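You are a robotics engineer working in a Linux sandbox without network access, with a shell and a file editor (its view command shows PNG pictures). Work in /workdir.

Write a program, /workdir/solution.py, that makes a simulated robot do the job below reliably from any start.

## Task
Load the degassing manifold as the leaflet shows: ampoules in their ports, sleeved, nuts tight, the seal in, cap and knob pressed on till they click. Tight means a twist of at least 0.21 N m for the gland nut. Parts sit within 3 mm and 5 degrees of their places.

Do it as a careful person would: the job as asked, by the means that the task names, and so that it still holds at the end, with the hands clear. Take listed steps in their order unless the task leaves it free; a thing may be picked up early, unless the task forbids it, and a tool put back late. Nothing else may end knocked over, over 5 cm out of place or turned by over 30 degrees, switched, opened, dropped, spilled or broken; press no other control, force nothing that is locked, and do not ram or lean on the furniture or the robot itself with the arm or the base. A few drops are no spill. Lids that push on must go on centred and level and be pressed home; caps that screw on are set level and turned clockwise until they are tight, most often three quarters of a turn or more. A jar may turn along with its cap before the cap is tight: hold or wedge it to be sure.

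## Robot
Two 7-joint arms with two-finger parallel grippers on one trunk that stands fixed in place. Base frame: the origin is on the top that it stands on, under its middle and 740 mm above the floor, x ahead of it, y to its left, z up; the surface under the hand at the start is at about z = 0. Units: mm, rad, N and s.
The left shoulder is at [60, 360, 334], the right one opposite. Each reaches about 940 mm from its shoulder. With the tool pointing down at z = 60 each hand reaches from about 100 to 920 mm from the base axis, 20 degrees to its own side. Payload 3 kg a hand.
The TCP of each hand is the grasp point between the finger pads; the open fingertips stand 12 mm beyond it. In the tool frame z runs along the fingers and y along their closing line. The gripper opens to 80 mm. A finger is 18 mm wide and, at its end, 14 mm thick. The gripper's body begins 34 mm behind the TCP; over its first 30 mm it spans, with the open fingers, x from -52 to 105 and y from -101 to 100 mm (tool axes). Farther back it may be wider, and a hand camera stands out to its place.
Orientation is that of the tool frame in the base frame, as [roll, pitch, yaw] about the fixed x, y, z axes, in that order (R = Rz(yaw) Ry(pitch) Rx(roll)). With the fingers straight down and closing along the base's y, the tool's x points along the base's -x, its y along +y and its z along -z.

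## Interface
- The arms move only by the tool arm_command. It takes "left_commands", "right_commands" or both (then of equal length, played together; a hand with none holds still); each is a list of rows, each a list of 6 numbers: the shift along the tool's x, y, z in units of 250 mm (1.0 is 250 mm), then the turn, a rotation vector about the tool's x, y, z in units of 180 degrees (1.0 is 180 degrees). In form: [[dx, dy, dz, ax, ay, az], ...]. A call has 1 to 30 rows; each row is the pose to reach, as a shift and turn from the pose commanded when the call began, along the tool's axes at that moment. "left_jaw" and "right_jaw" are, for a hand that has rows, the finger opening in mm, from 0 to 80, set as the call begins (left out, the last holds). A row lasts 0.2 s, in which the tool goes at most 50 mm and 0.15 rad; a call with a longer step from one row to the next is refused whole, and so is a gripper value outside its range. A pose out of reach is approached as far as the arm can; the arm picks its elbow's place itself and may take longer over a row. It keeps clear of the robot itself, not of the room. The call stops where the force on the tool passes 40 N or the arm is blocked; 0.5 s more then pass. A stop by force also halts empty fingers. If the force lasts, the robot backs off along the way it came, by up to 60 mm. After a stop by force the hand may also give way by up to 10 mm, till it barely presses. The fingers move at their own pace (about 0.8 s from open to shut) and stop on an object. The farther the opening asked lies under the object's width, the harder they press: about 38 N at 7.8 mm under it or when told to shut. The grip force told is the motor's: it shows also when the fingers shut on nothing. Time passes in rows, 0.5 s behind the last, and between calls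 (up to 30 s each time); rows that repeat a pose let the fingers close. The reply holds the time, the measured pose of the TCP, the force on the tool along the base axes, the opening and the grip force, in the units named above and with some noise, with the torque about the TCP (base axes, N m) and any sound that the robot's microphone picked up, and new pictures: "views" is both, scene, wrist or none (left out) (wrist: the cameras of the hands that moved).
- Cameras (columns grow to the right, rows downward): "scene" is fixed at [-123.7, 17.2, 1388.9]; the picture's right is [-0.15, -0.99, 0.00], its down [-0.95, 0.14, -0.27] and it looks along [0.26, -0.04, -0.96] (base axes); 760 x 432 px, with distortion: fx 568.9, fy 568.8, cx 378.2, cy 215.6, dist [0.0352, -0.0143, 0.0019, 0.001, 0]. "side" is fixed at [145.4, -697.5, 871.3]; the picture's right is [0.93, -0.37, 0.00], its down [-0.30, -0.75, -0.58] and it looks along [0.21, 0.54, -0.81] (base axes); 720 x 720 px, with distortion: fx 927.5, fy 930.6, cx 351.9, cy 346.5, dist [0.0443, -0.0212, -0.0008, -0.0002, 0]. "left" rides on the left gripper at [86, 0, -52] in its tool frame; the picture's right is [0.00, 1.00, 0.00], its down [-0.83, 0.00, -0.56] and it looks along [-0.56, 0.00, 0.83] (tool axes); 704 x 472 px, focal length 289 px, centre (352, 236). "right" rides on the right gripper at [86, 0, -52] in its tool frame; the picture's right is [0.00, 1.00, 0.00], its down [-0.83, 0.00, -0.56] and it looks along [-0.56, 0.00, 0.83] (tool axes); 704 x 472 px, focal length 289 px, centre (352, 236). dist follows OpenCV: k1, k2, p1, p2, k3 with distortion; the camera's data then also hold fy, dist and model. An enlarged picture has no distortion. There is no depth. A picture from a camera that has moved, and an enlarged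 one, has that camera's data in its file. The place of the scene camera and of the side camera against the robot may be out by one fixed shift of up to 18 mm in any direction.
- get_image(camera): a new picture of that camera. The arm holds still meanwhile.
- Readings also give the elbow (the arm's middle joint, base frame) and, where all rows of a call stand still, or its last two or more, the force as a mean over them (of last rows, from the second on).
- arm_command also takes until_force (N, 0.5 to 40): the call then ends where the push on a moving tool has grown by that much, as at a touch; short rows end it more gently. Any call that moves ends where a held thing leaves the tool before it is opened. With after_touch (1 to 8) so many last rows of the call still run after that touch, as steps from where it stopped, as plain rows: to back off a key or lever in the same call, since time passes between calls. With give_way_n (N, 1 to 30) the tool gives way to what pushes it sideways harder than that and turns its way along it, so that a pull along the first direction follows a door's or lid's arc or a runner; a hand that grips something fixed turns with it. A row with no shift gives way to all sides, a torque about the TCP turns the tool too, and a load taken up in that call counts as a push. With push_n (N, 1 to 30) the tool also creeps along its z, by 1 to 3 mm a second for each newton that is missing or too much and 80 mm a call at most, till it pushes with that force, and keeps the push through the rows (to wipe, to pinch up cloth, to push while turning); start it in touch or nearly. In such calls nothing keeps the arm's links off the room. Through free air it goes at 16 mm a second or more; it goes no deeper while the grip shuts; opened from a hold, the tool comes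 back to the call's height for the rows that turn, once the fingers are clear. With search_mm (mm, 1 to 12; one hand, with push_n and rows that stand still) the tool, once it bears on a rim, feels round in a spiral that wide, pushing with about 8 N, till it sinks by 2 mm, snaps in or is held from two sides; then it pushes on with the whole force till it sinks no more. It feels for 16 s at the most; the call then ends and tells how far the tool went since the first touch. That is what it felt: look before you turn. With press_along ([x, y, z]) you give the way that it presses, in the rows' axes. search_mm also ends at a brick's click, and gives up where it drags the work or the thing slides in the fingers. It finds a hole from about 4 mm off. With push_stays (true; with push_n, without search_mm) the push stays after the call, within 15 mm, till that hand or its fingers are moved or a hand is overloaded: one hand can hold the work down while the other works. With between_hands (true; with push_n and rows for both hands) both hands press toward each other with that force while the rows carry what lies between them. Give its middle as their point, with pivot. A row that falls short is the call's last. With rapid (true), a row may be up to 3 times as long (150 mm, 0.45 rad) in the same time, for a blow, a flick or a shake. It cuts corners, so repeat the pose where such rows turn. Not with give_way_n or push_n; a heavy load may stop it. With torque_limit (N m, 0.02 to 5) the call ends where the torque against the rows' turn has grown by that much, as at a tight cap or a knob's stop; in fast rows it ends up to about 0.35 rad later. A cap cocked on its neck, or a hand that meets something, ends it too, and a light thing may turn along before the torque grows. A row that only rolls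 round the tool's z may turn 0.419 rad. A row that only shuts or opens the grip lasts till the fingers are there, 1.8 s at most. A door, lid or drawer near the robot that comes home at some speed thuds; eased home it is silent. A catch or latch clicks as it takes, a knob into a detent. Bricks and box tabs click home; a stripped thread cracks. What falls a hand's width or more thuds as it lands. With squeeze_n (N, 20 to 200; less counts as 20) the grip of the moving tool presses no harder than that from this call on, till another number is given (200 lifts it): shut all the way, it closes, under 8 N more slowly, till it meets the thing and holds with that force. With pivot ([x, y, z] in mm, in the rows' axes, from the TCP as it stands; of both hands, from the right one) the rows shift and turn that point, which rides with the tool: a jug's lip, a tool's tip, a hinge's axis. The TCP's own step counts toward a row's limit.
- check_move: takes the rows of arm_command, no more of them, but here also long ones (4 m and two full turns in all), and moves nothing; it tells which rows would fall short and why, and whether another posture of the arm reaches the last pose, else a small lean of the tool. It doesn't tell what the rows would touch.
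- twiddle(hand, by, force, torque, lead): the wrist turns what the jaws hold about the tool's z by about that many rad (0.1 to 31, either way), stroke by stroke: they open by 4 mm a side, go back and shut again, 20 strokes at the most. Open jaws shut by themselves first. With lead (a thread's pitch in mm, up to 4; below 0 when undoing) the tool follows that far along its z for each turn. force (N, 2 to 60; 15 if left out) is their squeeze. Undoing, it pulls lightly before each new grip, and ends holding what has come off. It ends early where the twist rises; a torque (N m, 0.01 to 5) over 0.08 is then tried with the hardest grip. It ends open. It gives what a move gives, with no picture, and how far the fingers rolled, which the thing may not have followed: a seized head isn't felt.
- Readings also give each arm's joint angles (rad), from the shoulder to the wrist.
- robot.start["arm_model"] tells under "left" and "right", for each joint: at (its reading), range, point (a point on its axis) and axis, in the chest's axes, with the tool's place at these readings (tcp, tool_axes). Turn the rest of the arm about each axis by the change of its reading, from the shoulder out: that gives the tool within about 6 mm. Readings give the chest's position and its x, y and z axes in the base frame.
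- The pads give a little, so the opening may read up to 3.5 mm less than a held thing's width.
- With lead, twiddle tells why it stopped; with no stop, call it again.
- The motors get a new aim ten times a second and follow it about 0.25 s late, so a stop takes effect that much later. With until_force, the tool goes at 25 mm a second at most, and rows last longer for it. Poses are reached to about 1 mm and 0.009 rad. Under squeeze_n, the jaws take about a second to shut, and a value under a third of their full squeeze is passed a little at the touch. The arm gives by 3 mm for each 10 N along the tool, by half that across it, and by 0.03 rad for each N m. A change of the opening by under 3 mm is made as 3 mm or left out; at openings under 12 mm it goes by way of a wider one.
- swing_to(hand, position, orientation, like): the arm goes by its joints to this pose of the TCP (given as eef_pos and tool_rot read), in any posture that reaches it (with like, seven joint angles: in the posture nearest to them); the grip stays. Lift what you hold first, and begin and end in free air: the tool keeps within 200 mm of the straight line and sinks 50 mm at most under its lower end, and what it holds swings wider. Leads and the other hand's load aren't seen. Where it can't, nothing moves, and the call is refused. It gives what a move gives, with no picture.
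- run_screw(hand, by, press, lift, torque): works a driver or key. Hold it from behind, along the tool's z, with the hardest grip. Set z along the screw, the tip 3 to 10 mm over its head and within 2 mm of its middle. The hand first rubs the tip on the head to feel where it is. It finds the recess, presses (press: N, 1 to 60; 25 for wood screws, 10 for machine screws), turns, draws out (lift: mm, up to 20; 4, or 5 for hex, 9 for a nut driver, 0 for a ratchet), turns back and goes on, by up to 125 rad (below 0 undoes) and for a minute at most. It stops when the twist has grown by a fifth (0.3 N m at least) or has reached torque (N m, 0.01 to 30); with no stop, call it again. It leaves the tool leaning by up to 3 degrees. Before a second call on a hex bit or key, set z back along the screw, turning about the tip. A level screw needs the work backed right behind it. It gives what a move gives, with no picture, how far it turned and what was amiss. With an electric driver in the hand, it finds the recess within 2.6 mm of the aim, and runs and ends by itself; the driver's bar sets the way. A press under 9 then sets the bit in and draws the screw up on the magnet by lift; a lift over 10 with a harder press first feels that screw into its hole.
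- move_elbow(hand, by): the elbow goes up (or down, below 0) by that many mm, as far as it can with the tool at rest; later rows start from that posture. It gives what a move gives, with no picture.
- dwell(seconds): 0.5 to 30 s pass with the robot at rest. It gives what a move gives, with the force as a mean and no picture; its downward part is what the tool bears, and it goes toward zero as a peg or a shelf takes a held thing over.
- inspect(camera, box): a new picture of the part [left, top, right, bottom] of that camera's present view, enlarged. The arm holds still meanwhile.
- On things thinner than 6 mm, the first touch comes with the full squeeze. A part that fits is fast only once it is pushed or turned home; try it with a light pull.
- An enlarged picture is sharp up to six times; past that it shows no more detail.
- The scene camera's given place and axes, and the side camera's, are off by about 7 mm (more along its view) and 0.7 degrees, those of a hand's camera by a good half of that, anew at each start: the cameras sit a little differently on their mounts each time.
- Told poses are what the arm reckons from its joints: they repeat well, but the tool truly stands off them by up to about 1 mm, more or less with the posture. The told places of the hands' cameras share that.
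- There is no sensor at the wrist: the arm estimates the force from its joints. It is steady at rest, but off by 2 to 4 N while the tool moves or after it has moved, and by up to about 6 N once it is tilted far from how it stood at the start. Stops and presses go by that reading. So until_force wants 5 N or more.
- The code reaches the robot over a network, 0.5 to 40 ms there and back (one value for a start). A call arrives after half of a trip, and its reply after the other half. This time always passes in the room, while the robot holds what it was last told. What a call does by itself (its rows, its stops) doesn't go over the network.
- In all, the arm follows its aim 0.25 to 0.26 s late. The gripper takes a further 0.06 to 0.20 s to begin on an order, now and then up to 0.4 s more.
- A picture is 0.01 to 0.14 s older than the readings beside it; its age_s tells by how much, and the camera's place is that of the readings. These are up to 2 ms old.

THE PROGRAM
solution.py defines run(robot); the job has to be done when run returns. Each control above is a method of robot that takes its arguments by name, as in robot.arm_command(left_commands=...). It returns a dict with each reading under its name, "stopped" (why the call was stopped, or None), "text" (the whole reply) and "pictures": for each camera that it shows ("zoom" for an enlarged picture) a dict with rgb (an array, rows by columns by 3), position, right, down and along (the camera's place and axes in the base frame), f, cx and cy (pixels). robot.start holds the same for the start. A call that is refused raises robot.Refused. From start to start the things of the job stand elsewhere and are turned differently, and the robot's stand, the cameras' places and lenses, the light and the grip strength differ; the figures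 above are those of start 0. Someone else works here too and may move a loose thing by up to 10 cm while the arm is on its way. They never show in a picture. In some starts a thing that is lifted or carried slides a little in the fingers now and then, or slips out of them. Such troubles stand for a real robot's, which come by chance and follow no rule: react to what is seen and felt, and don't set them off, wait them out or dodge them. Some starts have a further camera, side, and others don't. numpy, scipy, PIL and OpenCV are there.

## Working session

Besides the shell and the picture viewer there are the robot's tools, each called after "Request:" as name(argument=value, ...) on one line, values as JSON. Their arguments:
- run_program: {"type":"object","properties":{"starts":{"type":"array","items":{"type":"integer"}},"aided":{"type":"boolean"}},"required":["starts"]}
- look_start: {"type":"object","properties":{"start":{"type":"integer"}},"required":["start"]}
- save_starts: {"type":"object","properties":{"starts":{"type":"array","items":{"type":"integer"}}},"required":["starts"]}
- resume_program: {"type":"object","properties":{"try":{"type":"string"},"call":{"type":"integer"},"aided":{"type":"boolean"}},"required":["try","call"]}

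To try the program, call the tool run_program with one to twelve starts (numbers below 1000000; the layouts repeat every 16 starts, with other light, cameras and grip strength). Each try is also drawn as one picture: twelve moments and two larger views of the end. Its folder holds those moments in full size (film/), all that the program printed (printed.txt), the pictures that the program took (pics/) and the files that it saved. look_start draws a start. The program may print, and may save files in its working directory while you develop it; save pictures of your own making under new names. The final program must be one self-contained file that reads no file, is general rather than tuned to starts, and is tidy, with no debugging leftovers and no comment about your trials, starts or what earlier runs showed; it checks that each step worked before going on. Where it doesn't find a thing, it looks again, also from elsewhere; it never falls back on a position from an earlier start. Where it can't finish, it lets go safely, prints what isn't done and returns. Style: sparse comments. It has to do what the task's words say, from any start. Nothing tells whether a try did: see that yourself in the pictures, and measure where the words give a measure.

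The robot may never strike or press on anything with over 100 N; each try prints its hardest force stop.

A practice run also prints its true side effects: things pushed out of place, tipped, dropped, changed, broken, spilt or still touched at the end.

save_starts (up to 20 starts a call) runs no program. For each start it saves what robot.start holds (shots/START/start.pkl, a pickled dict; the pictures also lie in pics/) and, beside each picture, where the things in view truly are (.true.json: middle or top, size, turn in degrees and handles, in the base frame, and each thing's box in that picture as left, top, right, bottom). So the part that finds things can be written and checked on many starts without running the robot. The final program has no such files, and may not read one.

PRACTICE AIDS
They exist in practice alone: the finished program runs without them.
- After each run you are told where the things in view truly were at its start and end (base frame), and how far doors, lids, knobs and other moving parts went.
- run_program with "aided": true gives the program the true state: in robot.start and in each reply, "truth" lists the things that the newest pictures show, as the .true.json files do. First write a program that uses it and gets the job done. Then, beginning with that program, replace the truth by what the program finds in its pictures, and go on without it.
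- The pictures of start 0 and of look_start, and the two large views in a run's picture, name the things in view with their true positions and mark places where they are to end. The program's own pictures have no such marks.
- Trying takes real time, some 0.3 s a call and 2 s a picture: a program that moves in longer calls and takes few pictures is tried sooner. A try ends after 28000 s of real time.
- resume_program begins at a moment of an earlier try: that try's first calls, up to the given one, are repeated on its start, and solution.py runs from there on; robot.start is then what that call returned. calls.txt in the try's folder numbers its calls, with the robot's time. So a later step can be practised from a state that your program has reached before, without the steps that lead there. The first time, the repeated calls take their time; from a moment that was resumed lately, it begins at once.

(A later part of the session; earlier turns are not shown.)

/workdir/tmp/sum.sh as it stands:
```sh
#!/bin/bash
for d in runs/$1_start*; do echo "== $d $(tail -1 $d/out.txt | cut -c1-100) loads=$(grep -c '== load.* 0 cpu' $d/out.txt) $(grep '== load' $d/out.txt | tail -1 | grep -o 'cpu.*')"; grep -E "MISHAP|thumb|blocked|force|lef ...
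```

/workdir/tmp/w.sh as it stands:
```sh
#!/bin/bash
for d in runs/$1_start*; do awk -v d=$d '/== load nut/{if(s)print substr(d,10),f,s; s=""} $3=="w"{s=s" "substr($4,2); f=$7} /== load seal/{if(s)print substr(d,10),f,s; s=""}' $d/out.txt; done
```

Request:
run_program(starts=[63,64,65,66,71,77,78,106])

```text
start 63: the program ran to its end; ended at 683 s after 520 calls; force stops 0; side effects: none; picture: runs/044_start63/film.png
truly, at the start (base frame, mm): green banded ampoule middle [456.0, 79.0, 32.0], turned -90.0 degrees; seal sleeve middle [411.0, 373.0, 6.0], turned 176.0 degrees; red banded ampoule middle [456.0, 163.0, 32.0], turned -90.0 degrees; seal sleeve middle [425.0, 214.0, 6.0], turned 152.0 degrees; yellow banded ampoule middle [456.0, 37.0, 32.0], turned -90.0 degrees; seal sleeve middle [343.0, 512.0, 6.0], turned -5.0 degrees; blue banded ampoule middle [456.0, 121.0, 32.0], turned -90.0 degrees; seal sleeve middle [262.0, 416.0, 6.0], turned -145.0 degrees; port seal middle [469.0, 392.0, 6.0], turned 161.0 degrees; gland nut middle [366.0, -180.0, 12.0], turned 95.0 degrees; gland nut middle [213.0, -5.0, 12.0], turned -29.0 degrees; gland nut middle [432.0, -92.0, 12.0], turned 3.0 degrees; gland nut middle [288.0, -251.0, 12.0], turned 137.0 degrees; port cap middle [188.0, 118.0, 10.0], turned -132.0 degrees; vent knob middle [528.0, -225.0, 9.0], turned 166.0 degrees; manifold leaflet middle [624.0, 99.0, 133.0], turned -90.0 degrees
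truly, at the end (base frame, mm): green banded ampoule middle [336.0, 194.0, 70.0], turned -60.0 degrees; seal sleeve middle [335.0, 69.0, 60.0], turned 132.0 degrees; red banded ampoule middle [336.0, 132.0, 70.0], turned -60.0 degrees; seal sleeve middle [336.0, 194.0, 60.0], turned 137.0 degrees; yellow banded ampoule middle [335.0, 69.0, 70.0], turned -60.0 degrees; seal sleeve middle [335.0, 7.0, 60.0], turned -109.0 degrees; blue banded ampoule middle [336.0, 7.0, 70.0], turned -60.0 degrees; seal sleeve middle [336.0, 132.0, 60.0], turned -100.0 degrees; port seal middle [336.0, 256.0, 60.0], turned -153.0 degrees; gland nut middle [335.0, 7.0, 58.0], turned 97.0 degrees; gland nut middle [336.0, 131.0, 58.0], turned -43.0 degrees; gland nut middle [336.0, 193.0, 58.0], turned 50.0 degrees; gland nut middle [335.0, 69.0, 58.0], turned 97.0 degrees; port cap middle [336.0, 255.0, 59.0], turned -149.0 degrees; vent knob middle [335.0, -55.0, 63.0], turned 136.0 degrees

start 64: the program ran to its end; ended at 732 s after 552 calls; force stops 1, the hardest at 40 N; side effects: none; picture: runs/044_start64/film.png
truly, at the start (base frame, mm): green banded ampoule middle [406.0, -71.0, 32.0], turned -90.0 degrees; seal sleeve middle [399.0, 142.0, 6.0], turned 104.0 degrees; red banded ampoule middle [406.0, 13.0, 32.0], turned -90.0 degrees; seal sleeve middle [222.0, 292.0, 6.0], turned -76.0 degrees; yellow banded ampoule middle [406.0, -113.0, 32.0], turned -90.0 degrees; seal sleeve middle [135.0, 35.0, 6.0], turned 139.0 degrees; blue banded ampoule middle [406.0, -29.0, 32.0], turned -90.0 degrees; seal sleeve middle [189.0, 58.0, 6.0], turned -50.0 degrees; port seal middle [415.0, 210.0, 6.0], turned 34.0 degrees; gland nut middle [428.0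, -276.0, 12.0], turned -55.0 degrees; gland nut middle [392.0, -481.0, 12.0], turned 8.0 degrees; gland nut middle [217.0, -303.0, 12.0], turned -93.0 degrees; gland nut middle [396.0, -214.0, 12.0], turned -5.0 degrees; port cap middle [536.0, 238.0, 10.0], turned -112.0 degrees; vent knob middle [187.0, -143.0, 9.0], turned 158.0 degrees; manifold leaflet middle [570.0, -43.0, 133.0], turned -91.0 degrees
truly, at the end (base frame, mm): green banded ampoule middle [286.0, 44.0, 70.0], turned -120.0 degrees; red banded ampoule middle [286.0, -19.0, 70.0], turned -120.0 degrees; seal sleeve middle [286.0, -18.0, 60.0], turned -78.0 degrees; yellow banded ampoule middle [286.0, -80.0, 70.0], turned -120.0 degrees; seal sleeve middle [286.0, -143.0, 60.0], turned 153.0 degrees; blue banded ampoule middle [286.0, -143.0, 70.0], turned -120.0 degrees; seal sleeve middle [286.0, -80.0, 60.0], turned -65.0 degrees; gland nut middle [286.0, -18.0, 58.0], turned -87.0 degrees; gland nut middle [285.0, -142.0, 58.0], turned 71.0 degrees; gland nut middle [285.0, -80.0, 58.0], turned -82.0 degrees; gland nut middle [286.0, 44.0, 58.0], turned -18.0 degrees; port cap middle [286.0, 106.0, 59.0], turned -112.0 degrees; vent knob middle [285.0, -204.0, 63.0], turned 99.0 degrees

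start 65: the program ran to its end; ended at 726 s after 547 calls; force stops 0; side effects: none; picture: runs/044_start65/film.png
truly, at the start (base frame, mm): green banded ampoule middle [406.0, 129.0, 32.0], turned -90.0 degrees; seal sleeve middle [445.0, 338.0, 6.0], turned 94.0 degrees; red banded ampoule middle [406.0, 213.0, 32.0], turned -90.0 degrees; seal sleeve middle [191.0, 179.0, 6.0], turned 37.0 degrees; yellow banded ampoule middle [406.0, 87.0, 32.0], turned -90.0 degrees; seal sleeve middle [257.0, 406.0, 6.0], turned 113.0 degrees; blue banded ampoule middle [406.0, 171.0, 32.0], turned -90.0 degrees; seal sleeve middle [386.0, 421.0, 6.0], turned -60.0 degrees; port seal middle [384.0, 495.0, 6.0], turned -179.0 degrees; gland nut middle [326.0, -238.0, 12.0], turned -34.0 degrees; gland nut middle [101.0, 159.0, 12.0], turned -157.0 degrees; gland nut middle [204.0, -115.0, 12.0], turned -146.0 degrees; gland nut middle [446.0, 72.0, 12.0], turned -6.0 degrees; port cap middle [218.0, 523.0, 10.0], turned -4.0 degrees; vent knob middle [292.0, -117.0, 9.0], turned -93.0 degrees; ring binder middle [541.0, 750.0, 159.0], turned -90.0 degrees
truly, at the end (base frame, mm): green banded ampoule middle [286.0, 244.0, 70.0], turned -60.0 degrees; seal sleeve middle [285.0, 119.0, 60.0], turned 139.0 degrees; red banded ampoule middle [286.0, 182.0, 70.0], turned -60.0 degrees; seal sleeve middle [286.0, 182.0, 60.0], turned -7.0 degrees; yellow banded ampoule middle [285.0, 120.0, 70.0], turned -75.0 degrees; seal sleeve middle [286.0, 243.0, 60.0], turned -179.0 degrees; blue banded ampoule middle [285.0, 57.0, 70.0], turned -90.0 degrees; seal sleeve middle [286.0, 57.0, 60.0], turned -136.0 degrees; port seal middle [286.0, 306.0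, 60.0], turned 121.0 degrees; gland nut middle [285.0, 119.0, 58.0], turned -77.0 degrees; gland nut middle [286.0, 181.0, 58.0], turned 175.0 degrees; gland nut middle [285.0, 57.0, 58.0], turned -119.0 degrees; gland nut middle [286.0, 243.0, 58.0], turned 27.0 degrees; port cap middle [286.0, 305.0, 59.0], turned -94.0 degrees; vent knob middle [285.0, -5.0, 63.0], turned -78.0 degrees

start 66: the program ran to its end; ended at 327 s after 174 calls; force stops 0; side effects: none; picture: runs/044_start66/film.png
truly, at the start (base frame, mm): green banded ampoule middle [356.0, 129.0, 32.0], turned -90.0 degrees; seal sleeve middle [361.0, 470.0, 6.0], turned 78.0 degrees; red banded ampoule middle [356.0, 213.0, 32.0], turned -90.0 degrees; seal sleeve middle [135.0, 233.0, 6.0], turned 130.0 degrees; yellow banded ampoule middle [356.0, 87.0, 32.0], turned -90.0 degrees; seal sleeve middle [54.0, 490.0, 6.0], turned -129.0 degrees; blue banded ampoule middle [356.0, 171.0, 32.0], turned -90.0 degrees; seal sleeve middle [57.0, 231.0, 6.0], turned 71.0 degrees; port seal middle [152.0, 437.0, 6.0], turned 121.0 degrees; gland nut middle [450.0, -29.0, 12.0], turned -126.0 degrees; gland nut middle [80.0, 35.0, 12.0], turned 97.0 degrees; gland nut middle [372.0, -188.0, 12.0], turned -119.0 degrees; gland nut middle [199.0, -109.0, 12.0], turned -2.0 degrees; port cap middle [230.0, 418.0, 10.0], turned -135.0 degrees; vent knob middle [59.0, 98.0, 9.0], turned 68.0 degrees; manifold leaflet middle [493.0, 247.0, 133.0], turned -91.0 degrees
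truly, at the end (base frame, mm): green banded ampoule middle [356.0, 129.0, 32.0], turned -90.0 degrees; seal sleeve middle [361.0, 470.0, 6.0], turned 78.0 degrees; red banded ampoule middle [356.0, 213.0, 32.0], turned -90.0 degrees; seal sleeve middle [136.0, 125.0, 6.0], turned -118.0 degrees; yellow banded ampoule middle [356.0, 87.0, 32.0], turned -90.0 degrees; seal sleeve middle [285.0, -100.0, 6.0], turned 51.0 degrees; blue banded ampoule middle [356.0, 171.0, 32.0], turned -90.0 degrees; seal sleeve middle [136.0, -24.0, 6.0], turned 55.0 degrees; port seal middle [234.0, -174.0, 6.0], turned 44.0 degrees; gland nut middle [410.0, -50.0, 12.0], turned -119.0 degrees; gland nut middle [436.0, -125.0, 12.0], turned 120.0 degrees; gland nut middle [372.0, -188.0, 12.0], turned -119.0 degrees; gland nut middle [199.0, -109.0, 12.0], turned -2.0 degrees; port cap middle [436.0, -226.0, 10.0], turned -128.0 degrees; vent knob middle [360.0, -100.0, 9.0], turned -37.0 degrees
Not done: green ampoule, red ampoule, yellow ampoule, blue ampoule, white sleeve, white sleeve, white sleeve, white sleeve, brass nut, brass nut, brass nut, brass nut, brown seal, blue cap, orange knob (there is no free spot on the bench)

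start 71: the program ran to its end; ended at 813 s after 603 calls; force stops 1, the hardest at 40 N; side effects: none; picture: runs/044_start71/film.png
truly, at the start (base frame, mm): green banded ampoule middle [456.0, -221.0, 32.0], turned -90.0 degrees; seal sleeve middle [474.0, 115.0, 6.0], turned 21.0 degrees; red banded ampoule middle [456.0, -137.0, 32.0], turned -90.0 degrees; seal sleeve middle [177.0, 104.0, 6.0], turned 142.0 degrees; yellow banded ampoule middle [456.0, -263.0, 32.0], turned -90.0 degrees; seal sleeve middle [549.0, 48.0, 6.0], turned 2.0 degrees; blue banded ampoule middle [456.0, -179.0, 32.0], turned -90.0 degrees; seal sleeve middle [137.0, -134.0, 6.0], turned -122.0 degrees; port seal middle [364.0, 99.0, 6.0], turned 19.0 degrees; gland nut middle [453.0, -361.0, 12.0], turned 151.0 degrees; gland nut middle [154.0, -484.0, 12.0], turned 31.0 degrees; gland nut middle [309.0, -475.0, 12.0], turned -77.0 degrees; gland nut middle [208.0, -254.0, 12.0], turned 103.0 degrees; port cap middle [203.0, -79.0, 10.0], turned 162.0 degrees; vent knob middle [287.0, -540.0, 9.0], turned -168.0 degrees; manifold leaflet middle [626.0, -253.0, 133.0], turned -90.0 degrees
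truly, at the end (base frame, mm): green banded ampoule middle [336.0, -107.0, 70.0], turned -90.0 degrees; seal sleeve middle [336.0, -169.0, 60.0], turned -25.0 degrees; red banded ampoule middle [335.0, -169.0, 70.0], turned -105.0 degrees; seal sleeve middle [334.0, -292.0, 60.0], turned 69.0 degrees; yellow banded ampoule middle [335.0, -230.0, 70.0], turned -91.0 degrees; seal sleeve middle [336.0, -107.0, 60.0], turned -59.0 degrees; blue banded ampoule middle [335.0, -292.0, 70.0], turned -103.0 degrees; seal sleeve middle [335.0, -230.0, 60.0], turned -108.0 degrees; port seal middle [336.0, -44.0, 60.0], turned -11.0 degrees; gland nut middle [335.0, -231.0, 58.0], turned 160.0 degrees; gland nut middle [334.0, -293.0, 58.0], turned 1.0 degrees; gland nut middle [335.0, -169.0, 58.0], turned -34.0 degrees; gland nut middle [335.0, -107.0, 58.0], turned 98.0 degrees; port cap middle [336.0, -45.0, 59.0], turned 162.0 degrees; vent knob middle [334.0, -355.0, 63.0], turned -11.0 degrees

start 77: the program ran to its end; ended at 642 s after 507 calls; force stops 2, the hardest at 40 N; side effects: none; picture: runs/044_start77/film.png
truly, at the start (base frame, mm): green banded ampoule middle [456.0, -21.0, 32.0], turned -90.0 degrees; seal sleeve middle [419.0, 129.0, 6.0], turned -91.0 degrees; red banded ampoule middle [456.0, 63.0, 32.0], turned -90.0 degrees; seal sleeve middle [135.0, 162.0, 6.0], turned -90.0 degrees; yellow banded ampoule middle [456.0, -63.0, 32.0], turned -90.0 degrees; seal sleeve middle [202.0, 149.0, 6.0], turned 40.0 degrees; blue banded ampoule middle [456.0, 21.0, 32.0], turned -90.0 degrees; seal sleeve middle [315.0, 252.0, 6.0], turned -175.0 degrees; port seal middle [474.0, 353.0, 6.0], turned -28.0 degrees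; gland nut middle [363.0, -268.0, 12.0], turned 135.0 degrees; gland nut middle [173.0, -91.0, 12.0], turned 75.0 degrees; gland nut middle [444.0, -208.0, 12.0], turned 177.0 degrees; gland nut middle [143.0, -176.0, 12.0], turned 41.0 degrees; port cap middle [177.0, -21.0, 10.0], turned 81.0 degrees; vent knob middle [222.0, -176.0, 9.0], turned 48.0 degrees; manifold leaflet middle [618.0, 72.0, 133.0], turned -93.0 degrees
truly, at the end (base frame, mm): green banded ampoule middle [335.0, 94.0, 70.0], turned -61.0 degrees; seal sleeve middle [335.0, 33.0, 60.0], turned -117.0 degrees; red banded ampoule middle [335.0, 32.0, 70.0], turned -61.0 degrees; seal sleeve middle [335.0, -91.0, 60.0], turned -129.0 degrees; yellow banded ampoule middle [335.0, -30.0, 70.0], turned -76.0 degrees; seal sleeve middle [335.0, -30.0, 60.0], turned 39.0 degrees; blue banded ampoule middle [335.0, -92.0, 70.0], turned -120.0 degrees; seal sleeve middle [336.0, 95.0, 60.0], turned 141.0 degrees; port seal middle [336.0, 156.0, 60.0], turned -26.0 degrees; gland nut middle [335.0, 32.0, 58.0], turned 84.0 degrees; gland nut middle [334.0, -92.0, 58.0], turned 75.0 degrees; gland nut middle [335.0, 94.0, 58.0], turned 176.0 degrees; gland nut middle [335.0, -30.0, 58.0], turned 51.0 degrees; port cap middle [336.0, 156.0, 59.0], turned 66.0 degrees; vent knob middle [334.0, -154.0, 63.0], turned 63.0 degrees

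start 78: the program ran to its end; ended at 967 s after 691 calls; force stops 1, the hardest at 40 N; side effects: none; picture: runs/044_start78/film.png
truly, at the start (base frame, mm): green banded ampoule middle [456.0, -221.0, 32.0], turned -90.0 degrees; seal sleeve middle [399.0, 171.0, 6.0], turned 142.0 degrees; red banded ampoule middle [456.0, -137.0, 32.0], turned -90.0 degrees; seal sleeve middle [227.0, 79.0, 6.0], turned -150.0 degrees; yellow banded ampoule middle [456.0, -263.0, 32.0], turned -90.0 degrees; seal sleeve middle [423.0, -141.0, 6.0], turned 85.0 degrees; blue banded ampoule middle [456.0, -179.0, 32.0], turned -90.0 degrees; seal sleeve middle [499.0, 83.0, 6.0], turned 108.0 degrees; port seal middle [457.0, 36.0, 6.0], turned 146.0 degrees; gland nut middle [231.0, -605.0, 12.0], turned 131.0 degrees; gland nut middle [209.0, -302.0, 12.0], turned -171.0 degrees; gland nut middle [483.0, -376.0, 12.0], turned -23.0 degrees; gland nut middle [254.0, -463.0, 12.0], turned 17.0 degrees; port cap middle [156.0, -24.0, 10.0], turned 44.0 degrees; vent knob middle [390.0, -536.0, 9.0], turned -2.0 degrees; manifold leaflet middle [630.0, -200.0, 133.0], turned -90.0 degrees
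truly, at the end (base frame, mm): green banded ampoule middle [336.0, -107.0, 70.0], turned -60.0 degrees; seal sleeve middle [336.0, -231.0, 60.0], turned 97.0 degrees; red banded ampoule middle [336.0, -169.0, 70.0], turned -90.0 degrees; seal sleeve middle [336.0, -294.0, 60.0], turned -165.0 degrees; yellow banded ampoule middle [336.0, -231.0, 70.0], turned -90.0 degrees; seal sleeve middle [337.0, -169.0, 60.0], turned 122.0 degrees; blue banded ampoule middle [336.0, -293.0, 70.0], turned -105.0 degrees; seal sleeve middle [337.0, -107.0, 60.0], turned 62.0 degrees; port seal middle [336.0, -45.0, 60.0], turned 117.0 degrees; gland nut middle [336.0, -231.0, 58.0], turned -159.0 degrees; gland nut middle [336.0, -107.0, 58.0], turned 147.0 degrees; gland nut middle [336.0, -293.0, 58.0], turned 61.0 degrees; gland nut middle [336.0, -169.0, 58.0], turned -9.0 degrees; port cap middle [336.0, -45.0, 59.0], turned 44.0 degrees; vent knob middle [335.0, -355.0, 63.0], turned -32.0 degrees

start 106: the program ran to its end; ended at 1012 s after 736 calls; force stops 0; side effects: none; picture: runs/044_start106/film.png
truly, at the start (base frame, mm): green banded ampoule middle [356.0, 179.0, 32.0], turned -90.0 degrees; seal sleeve middle [97.0, 222.0, 6.0], turned 103.0 degrees; red banded ampoule middle [356.0, 263.0, 32.0], turned -90.0 degrees; seal sleeve middle [357.0, 529.0, 6.0], turned 45.0 degrees; yellow banded ampoule middle [356.0, 137.0, 32.0], turned -90.0 degrees; seal sleeve middle [410.0, 415.0, 6.0], turned -24.0 degrees; blue banded ampoule middle [356.0, 221.0, 32.0], turned -90.0 degrees; seal sleeve middle [129.0, 264.0, 6.0], turned -39.0 degrees; port seal middle [153.0, 465.0, 6.0], turned -37.0 degrees; gland nut middle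 [33.0, -153.0, 12.0], turned -130.0 degrees; gland nut middle [346.0, -84.0, 12.0], turned -67.0 degrees; gland nut middle [186.0, -193.0, 12.0], turned -111.0 degrees; gland nut middle [233.0, -100.0, 12.0], turned 61.0 degrees; port cap middle [419.0, 561.0, 10.0], turned -22.0 degrees; vent knob middle [127.0, 139.0, 9.0], turned -38.0 degrees; manifold leaflet middle [517.0, 115.0, 133.0], turned -94.0 degrees
truly, at the end (base frame, mm): green banded ampoule middle [236.0, 292.0, 70.0], turned -75.0 degrees; seal sleeve middle [236.0, 230.0, 60.0], turned -174.0 degrees; red banded ampoule middle [236.0, 230.0, 70.0], turned -75.0 degrees; seal sleeve middle [235.0, 168.0, 60.0], turned -19.0 degrees; yellow banded ampoule middle [235.0, 169.0, 70.0], turned -90.0 degrees; seal sleeve middle [235.0, 106.0, 60.0], turned -32.0 degrees; blue banded ampoule middle [235.0, 107.0, 70.0], turned -75.0 degrees; seal sleeve middle [236.0, 292.0, 60.0], turned -84.0 degrees; gland nut middle [235.0, 230.0, 58.0], turned 158.0 degrees; gland nut middle [236.0, 292.0, 58.0], turned -32.0 degrees; gland nut middle [235.0, 168.0, 58.0], turned -23.0 degrees; gland nut middle [235.0, 106.0, 58.0], turned 46.0 degrees; port cap middle [236.0, 354.0, 59.0], turned 36.0 degrees; vent knob middle [234.0, 44.0, 63.0], turned -53.0 degrees
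```

```bash
cd /workdir; bash tmp/sum.sh 044 | grep -v "stopped in row" | cut -c1-170; bash tmp/w.sh 044 | cut -c1-130; grep -h FORCE runs/044_start*/out.txt | sed 's/ (the readings.*measured one.\]//' | cut -c1-220
```

```text
== runs/044_start106 END loads=15 cpu 80.8
22 23.7 MISHAP calibrate 0 there is no place to look from
76 108.0 MISHAP clear_corners 0 the right arm cannot get there
97 146.8 MISHAP clear_corners 1 the seal has been moved
333 471.4 MISHAP load 0 the part slipped out of the fingers
334 472.2 swing_to ['stopped (right hand): the held thing left the tool; the commanded pose']
== runs/044_start63 END loads=15 cpu 25.6
== runs/044_start64 END loads=15 cpu 31.8
540 715.8 MISHAP load 0 the knob did not go home
== runs/044_start65 END loads=15 cpu 33.5
== runs/044_start66 END loads=0 
164 272.8 MISHAP clear_corners 0 there is no free spot on the bench
165 280.5 MISHAP clear_corners 1 there is no free spot on the bench
165 280.5 MISHAP clear_corners 2 there is no free spot on the bench
165 280.5 MISHAP clear_corners 3 there is no free spot on the bench
165 280.5 MISHAP clear_corners 4 there is no free spot on the bench
165 280.5 MISHAP clear_corners 5 there is no free spot on the bench
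165 280.5 MISHAP clear_corners 6 there is no free spot on the bench
165 280.5 MISHAP clear_corners 7 there is no free spot on the bench
Not done: green ampoule, red ampoule, yellow ampoule, blue ampoule, white sleeve, white sleeve, white sleeve, white sleeve, brass nut, brass nut, brass nut, brass nut, br
== runs/044_start71 END loads=15 cpu 49.4
225 298.3 MISHAP load 0 the sleeve has been moved
== runs/044_start77 END loads=15 cpu 21.2
== runs/044_start78 END loads=15 cpu 78.5
155 251.7 MISHAP clear_corners 0 the left arm was held up
272 385.1 MISHAP load 0 the sleeve has been moved
295 410.9 MISHAP load 0 the sleeve has been moved
685 959.4 thumb 0.4000000000000057 [0.9 0.9 1.7] True
start106 22.6  0.7 0.7 0.7 0.7 0.7 0.1 0.1 0.5 9.5 9.3 0.7 0.2 0.0 9.7 0.7 9.4 0.5
start106 22.9  0.7 0.7 0.7 0.7 0.7 0.7 0.7 0.7 9.5 0.5 0.5 9.5 0.7 0.0 0.2 0.7
start106 23.0  9.3 9.3 9.3 0.2 0.1 0.1 0.1 9.3 0.5 9.5 0.7 9.8 0.4
start106 22.7  0.7 0.7 0.7 0.7 9.5 9.5 9.4 0.0 0.2 0.5 9.5 0.7 0.0 0.2 0.1 0.2 0.7
start63 24.9  9.4 9.4 9.4 9.4 9.4 0.2 0.2 9.4 0.7 9.4 0.7 0.4 9.9 0.7
start63 24.7  0.7 0.7 0.7 0.7 9.4 9.4 9.4 9.4 0.7 9.9 0.2 0.7 9.4 0.7
start63 25.0  0.2 9.4 9.4 9.4 9.4 9.4 0.7 0.7 9.4 0.7 9.4 0.7 9.6 0.4
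start63 25.4  9.4 9.4 9.4 9.4 9.4 9.4 9.4 9.6 0.4 9.9 0.7 9.6 0.4
start64 27.9  9.3 9.3 9.3 9.3 9.3 9.3 9.3 0.5 0.0 0.0 0.7 9.3 0.7 0.0 0.0 0.7
start64 25.5  0.7 0.7 0.7 0.7 0.7 0.2 0.2 0.2 0.0 0.5 9.3 0.5 9.8 0.2 9.8 0.5
start64 26.5  9.3 9.3 9.3 9.3 9.3 9.3 9.3 9.3 0.5 0.2 0.5 9.3 0.7 0.0 0.0 0.7
start64 26.5  9.3 9.3 9.3 9.3 9.3 9.3 9.3 9.3 0.0 0.0 0.5 9.3 0.5
start65 30.3  9.3 9.3 9.3 9.3 0.4 0.4 0.4 0.0 9.3 0.8 0.4 9.6 0.4 9.6 0.8
start65 27.6  0.4 9.3 9.3 9.3 9.3 9.3 9.3 9.6 0.4 0.4 9.3 0.8 9.3 0.8
start65 31.8  9.3 9.3 9.3 9.3 9.3 9.3 9.3 9.3 9.3 0.8 9.6 0.0 0.4 9.3 0.8 0.0 0.0 0.8
start65 34.1  9.3 9.3 9.3 9.3 9.3 9.3 9.3 9.3 0.0 9.6 0.4 9.3 0.4
start71 30.9  9.3 9.2 9.2 9.3 9.2 9.2 0.5 9.3 0.4 9.4 0.6 9.8 0.1 0.4 9.3 0.5
start71 31.2  9.3 9.3 9.3 9.3 9.3 9.3 9.3 9.3 9.6 0.5 0.2 9.9 0.7 9.5 0.4 0.4 9.4 0.7
start71 31.1  0.6 0.6 0.6 0.6 0.6 0.4 0.4 0.4 9.6 0.4 9.3 0.6 9.5 0.2
start71 31.2  9.3 9.3 9.3 9.3 9.3 9.3 9.3 0.0 9.5 0.3 0.3 9.5 0.5 9.6 0.3
start77 31.0  9.3 9.3 9.3 9.3 9.3 9.3 9.3 9.3 0.6 0.1 0.0 0.6 9.4 0.5
start77 25.8  0.5 0.5 0.5 0.5 0.5 0.5 9.4 9.4 0.5 0.2 9.9 0.2 0.4 9.7 0.2 0.4 9.6 0.4
start77 27.1  0.5 0.5 0.5 0.5 0.5 0.5 0.5 9.8 0.1 0.2 9.8 0.7 9.8 0.4 0.5 9.3 0.5
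start77 30.2  9.3 9.3 9.3 9.3 9.3 9.3 9.3 9.3 0.6 0.1 0.0 0.6 9.5 0.5
start78 23.1  0.0 0.0 9.8 9.3 9.3 9.3 9.3 0.8 9.4 0.6 0.0 0.0 0.6 9.4 0.6
start78 24.9  0.6 0.6 0.6 0.6 0.6 0.6 0.6 0.0 0.6 0.2 9.8 0.6 9.3 9.8
start78 24.3  9.6 9.3 9.4 9.3 9.3 9.3 9.3 9.8 0.2 0.6 9.3 0.6
start78 24.8  0.4 0.4 0.4 0.4 0.4 0.4 0.4 9.4 0.6 0.2 9.6 0.8 9.8 0.2 0.6
339 FORCE arm_command ['stopped in row 2 (left hand): the force on the tool passed its limit at 40 N [286.3 -18.6  72.2] [ 0.8   0.26  0.2   2.58 -0.17  0.31 -1.79] [-2.3 -0.3  2.3] goal 0
377 FORCE arm_command ['stopped in row 2 (right hand): the force on the tool passed its limit at 40 N [ 336.1 -168.9   71.4] [ 0.14  0.07  0.41  2.91 -0.15  0.17 -2.74] [-0.3 -0.1 -1.1] goal 0
212 FORCE arm_command ['stopped in row 5 (right hand): the force on the tool passed its limit at 40 N [336.7  92.8  71.4] [ 1.02  0.41  0.    2.28 -0.    0.44 -0.81] [-1.3 -0.4  0.4] goal 0
311 FORCE arm_command ['stopped in row 2 (left hand): the force on the tool passed its limit at 40 N [335.3  31.7  72.1] [ 0.89  0.23 -0.01  2.62  0.02  0.29 -1.12] [ 2.6 -1.1 -0.4] goal 0
452 FORCE arm_command ['stopped in row 2 (right hand): the force on the tool passed its limit at 40 N [ 335.8 -169.7   72.3] [ 0.2   0.07  0.36  2.91 -0.16  0.17 -0.92] [-1.1  1.1 -2. ] goal 0
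```

```bash
cd /workdir && grep -E "free|put|MISHAP|survey" runs/044_start66/out.txt | cut -c1-190 | tail -32
```

```text
34 39.4 survey [235.85 149.9    0.  ] [354.86 150.87   0.01] [396.63 248.96  -0.01] [array([ 0.07, -2.94, -0.32,  0.  ,  0.  ,  0.  ]), array([ 1.05,  0.12, -0.92, -0.  ,  0.  ,  0.  ])] [<y
34 39.4 free <brass nut [448.7 -28.5   0. ] [0. 0. 1.]> <left cost 2.0 at [450. -32.  71.] z [-0.22  0.52 -0.83] y [0.92 0.38 0.  ] open 46.0>
50 64.5 put <brass nut [410.9 -50.1   0. ] [0. 0. 1.]> <left cost 0.3 at [413. -53.  72.] z [-0.28  0.49 -0.83] y [0.87 0.5  0.  ] open 46.4>
50 64.5 free <brass nut [78.7 35.1  0. ] [0. 0. 1.]> <left cost 3.0 at [80. 35. 71.] z [-0.29  0.04 -0.96] y [-0.13 -0.99  0.  ] open 46.0>
67 91.3 put <brass nut [ 435.9 -125.1    0. ] [0. 0. 1.]> <left cost 0.8 at [ 438. -125.   71.] z [-0.29 -0.08 -0.96] y [ 0.26 -0.97  0.  ] open 45.6>
67 91.3 free <orange knob [57.7 98.1  0. ] [0. 0. 1.]> <right cost 1.9 at [58. 98. 71.] z [ 0.  0. -1.] y [ 0.26 -0.97  0.  ] open 46.0>
86 123.4 put <orange knob [ 360.9 -100.1    0. ] [0. 0. 1.]> <right cost 2.9 at [ 361. -100.   72.] z [ 0.  0. -1.] y [-1.  0.  0.] open 45.2>
86 123.4 free <blue cap [228.9 418.7   0. ] [0. 0. 1.]> <right cost 2.3 at [231. 417.  71.] z [-0.35  0.26 -0.9 ] y [-0.61 -0.79  0.  ] open 52.0>
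103 155.5 put <blue cap [ 435.9 -225.1    0. ] [0. 0. 1.]> <right cost 1.1 at [ 438. -227.   71.] z [-0.38  0.22 -0.9 ] y [-0.5  -0.87  0.  ] open 51.5>
103 155.5 free <white sleeve [134.6 233.    0. ] [0. 0. 1.]> <right cost 3.5 at [136. 232.  71.] z [-0.18  0.23 -0.96] y [-0.79 -0.61  0.  ] open 36.0>
120 182.8 put <white sleeve [135.9 124.9   0. ] [0. 0. 1.]> <right cost 1.6 at [137. 126.  71.] z [-0.15 -0.26 -0.96] y [ 0.87 -0.5   0.  ] open 35.9>
120 182.8 free <white sleeve [ 52.7 491.    0. ] [0. 0. 1.]> <left cost 4.8 at [ 53. 496.  71.] z [-0.   -0.78 -0.62] y [-1.  0.  0.] open 48.0>
138 225.3 put <white sleeve [ 285.9 -100.1    0. ] [0. 0. 1.]> <left cost 1.3 at [ 286. -105.   71.] z [ 0.    0.78 -0.62] y [ 1. -0.  0.] open 35.9>
138 225.3 free <white sleeve [ 56.5 230.6   0. ] [0. 0. 1.]> <left cost 5.0 at [ 57. 226.  71.] z [-0.1   0.78 -0.62] y [0.99 0.13 0.  ] open 48.0>
155 257.1 put <white sleeve [135.9 -25.1   0. ] [0. 0. 1.]> <left cost 0.9 at [136. -29.  71.] z [ 0.    0.78 -0.62] y [ 1. -0.  0.] open 36.3>
155 257.1 free <brown seal [151.9 437.9   0. ] [0. 0. 1.]> <left cost 5.7 at [158. 442.  71.] z [-0.62 -0.48 -0.62] y [-0.61  0.79  0.  ] open 56.0>
164 272.8 MISHAP clear_corners 0 there is no free spot on the bench
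165 280.5 MISHAP clear_corners 1 there is no free spot on the bench
165 280.5 MISHAP clear_corners 2 there is no free spot on the bench
165 280.5 MISHAP clear_corners 3 there is no free spot on the bench
165 280.5 MISHAP clear_corners 4 there is no free spot on the bench
165 280.5 MISHAP clear_corners 5 there is no free spot on the bench
165 280.5 MISHAP clear_corners 6 there is no free spot on the bench
165 280.5 MISHAP clear_corners 7 there is no free spot on the bench
173 323.8 put <brown seal [ 235.9 -175.1    0. ] [0. 0. 1.]> <left cost 1.0 at [ 242. -179.   71.] z [-0.68  0.39 -0.62] y [0.5  0.87 0.  ] open 42.1>
```

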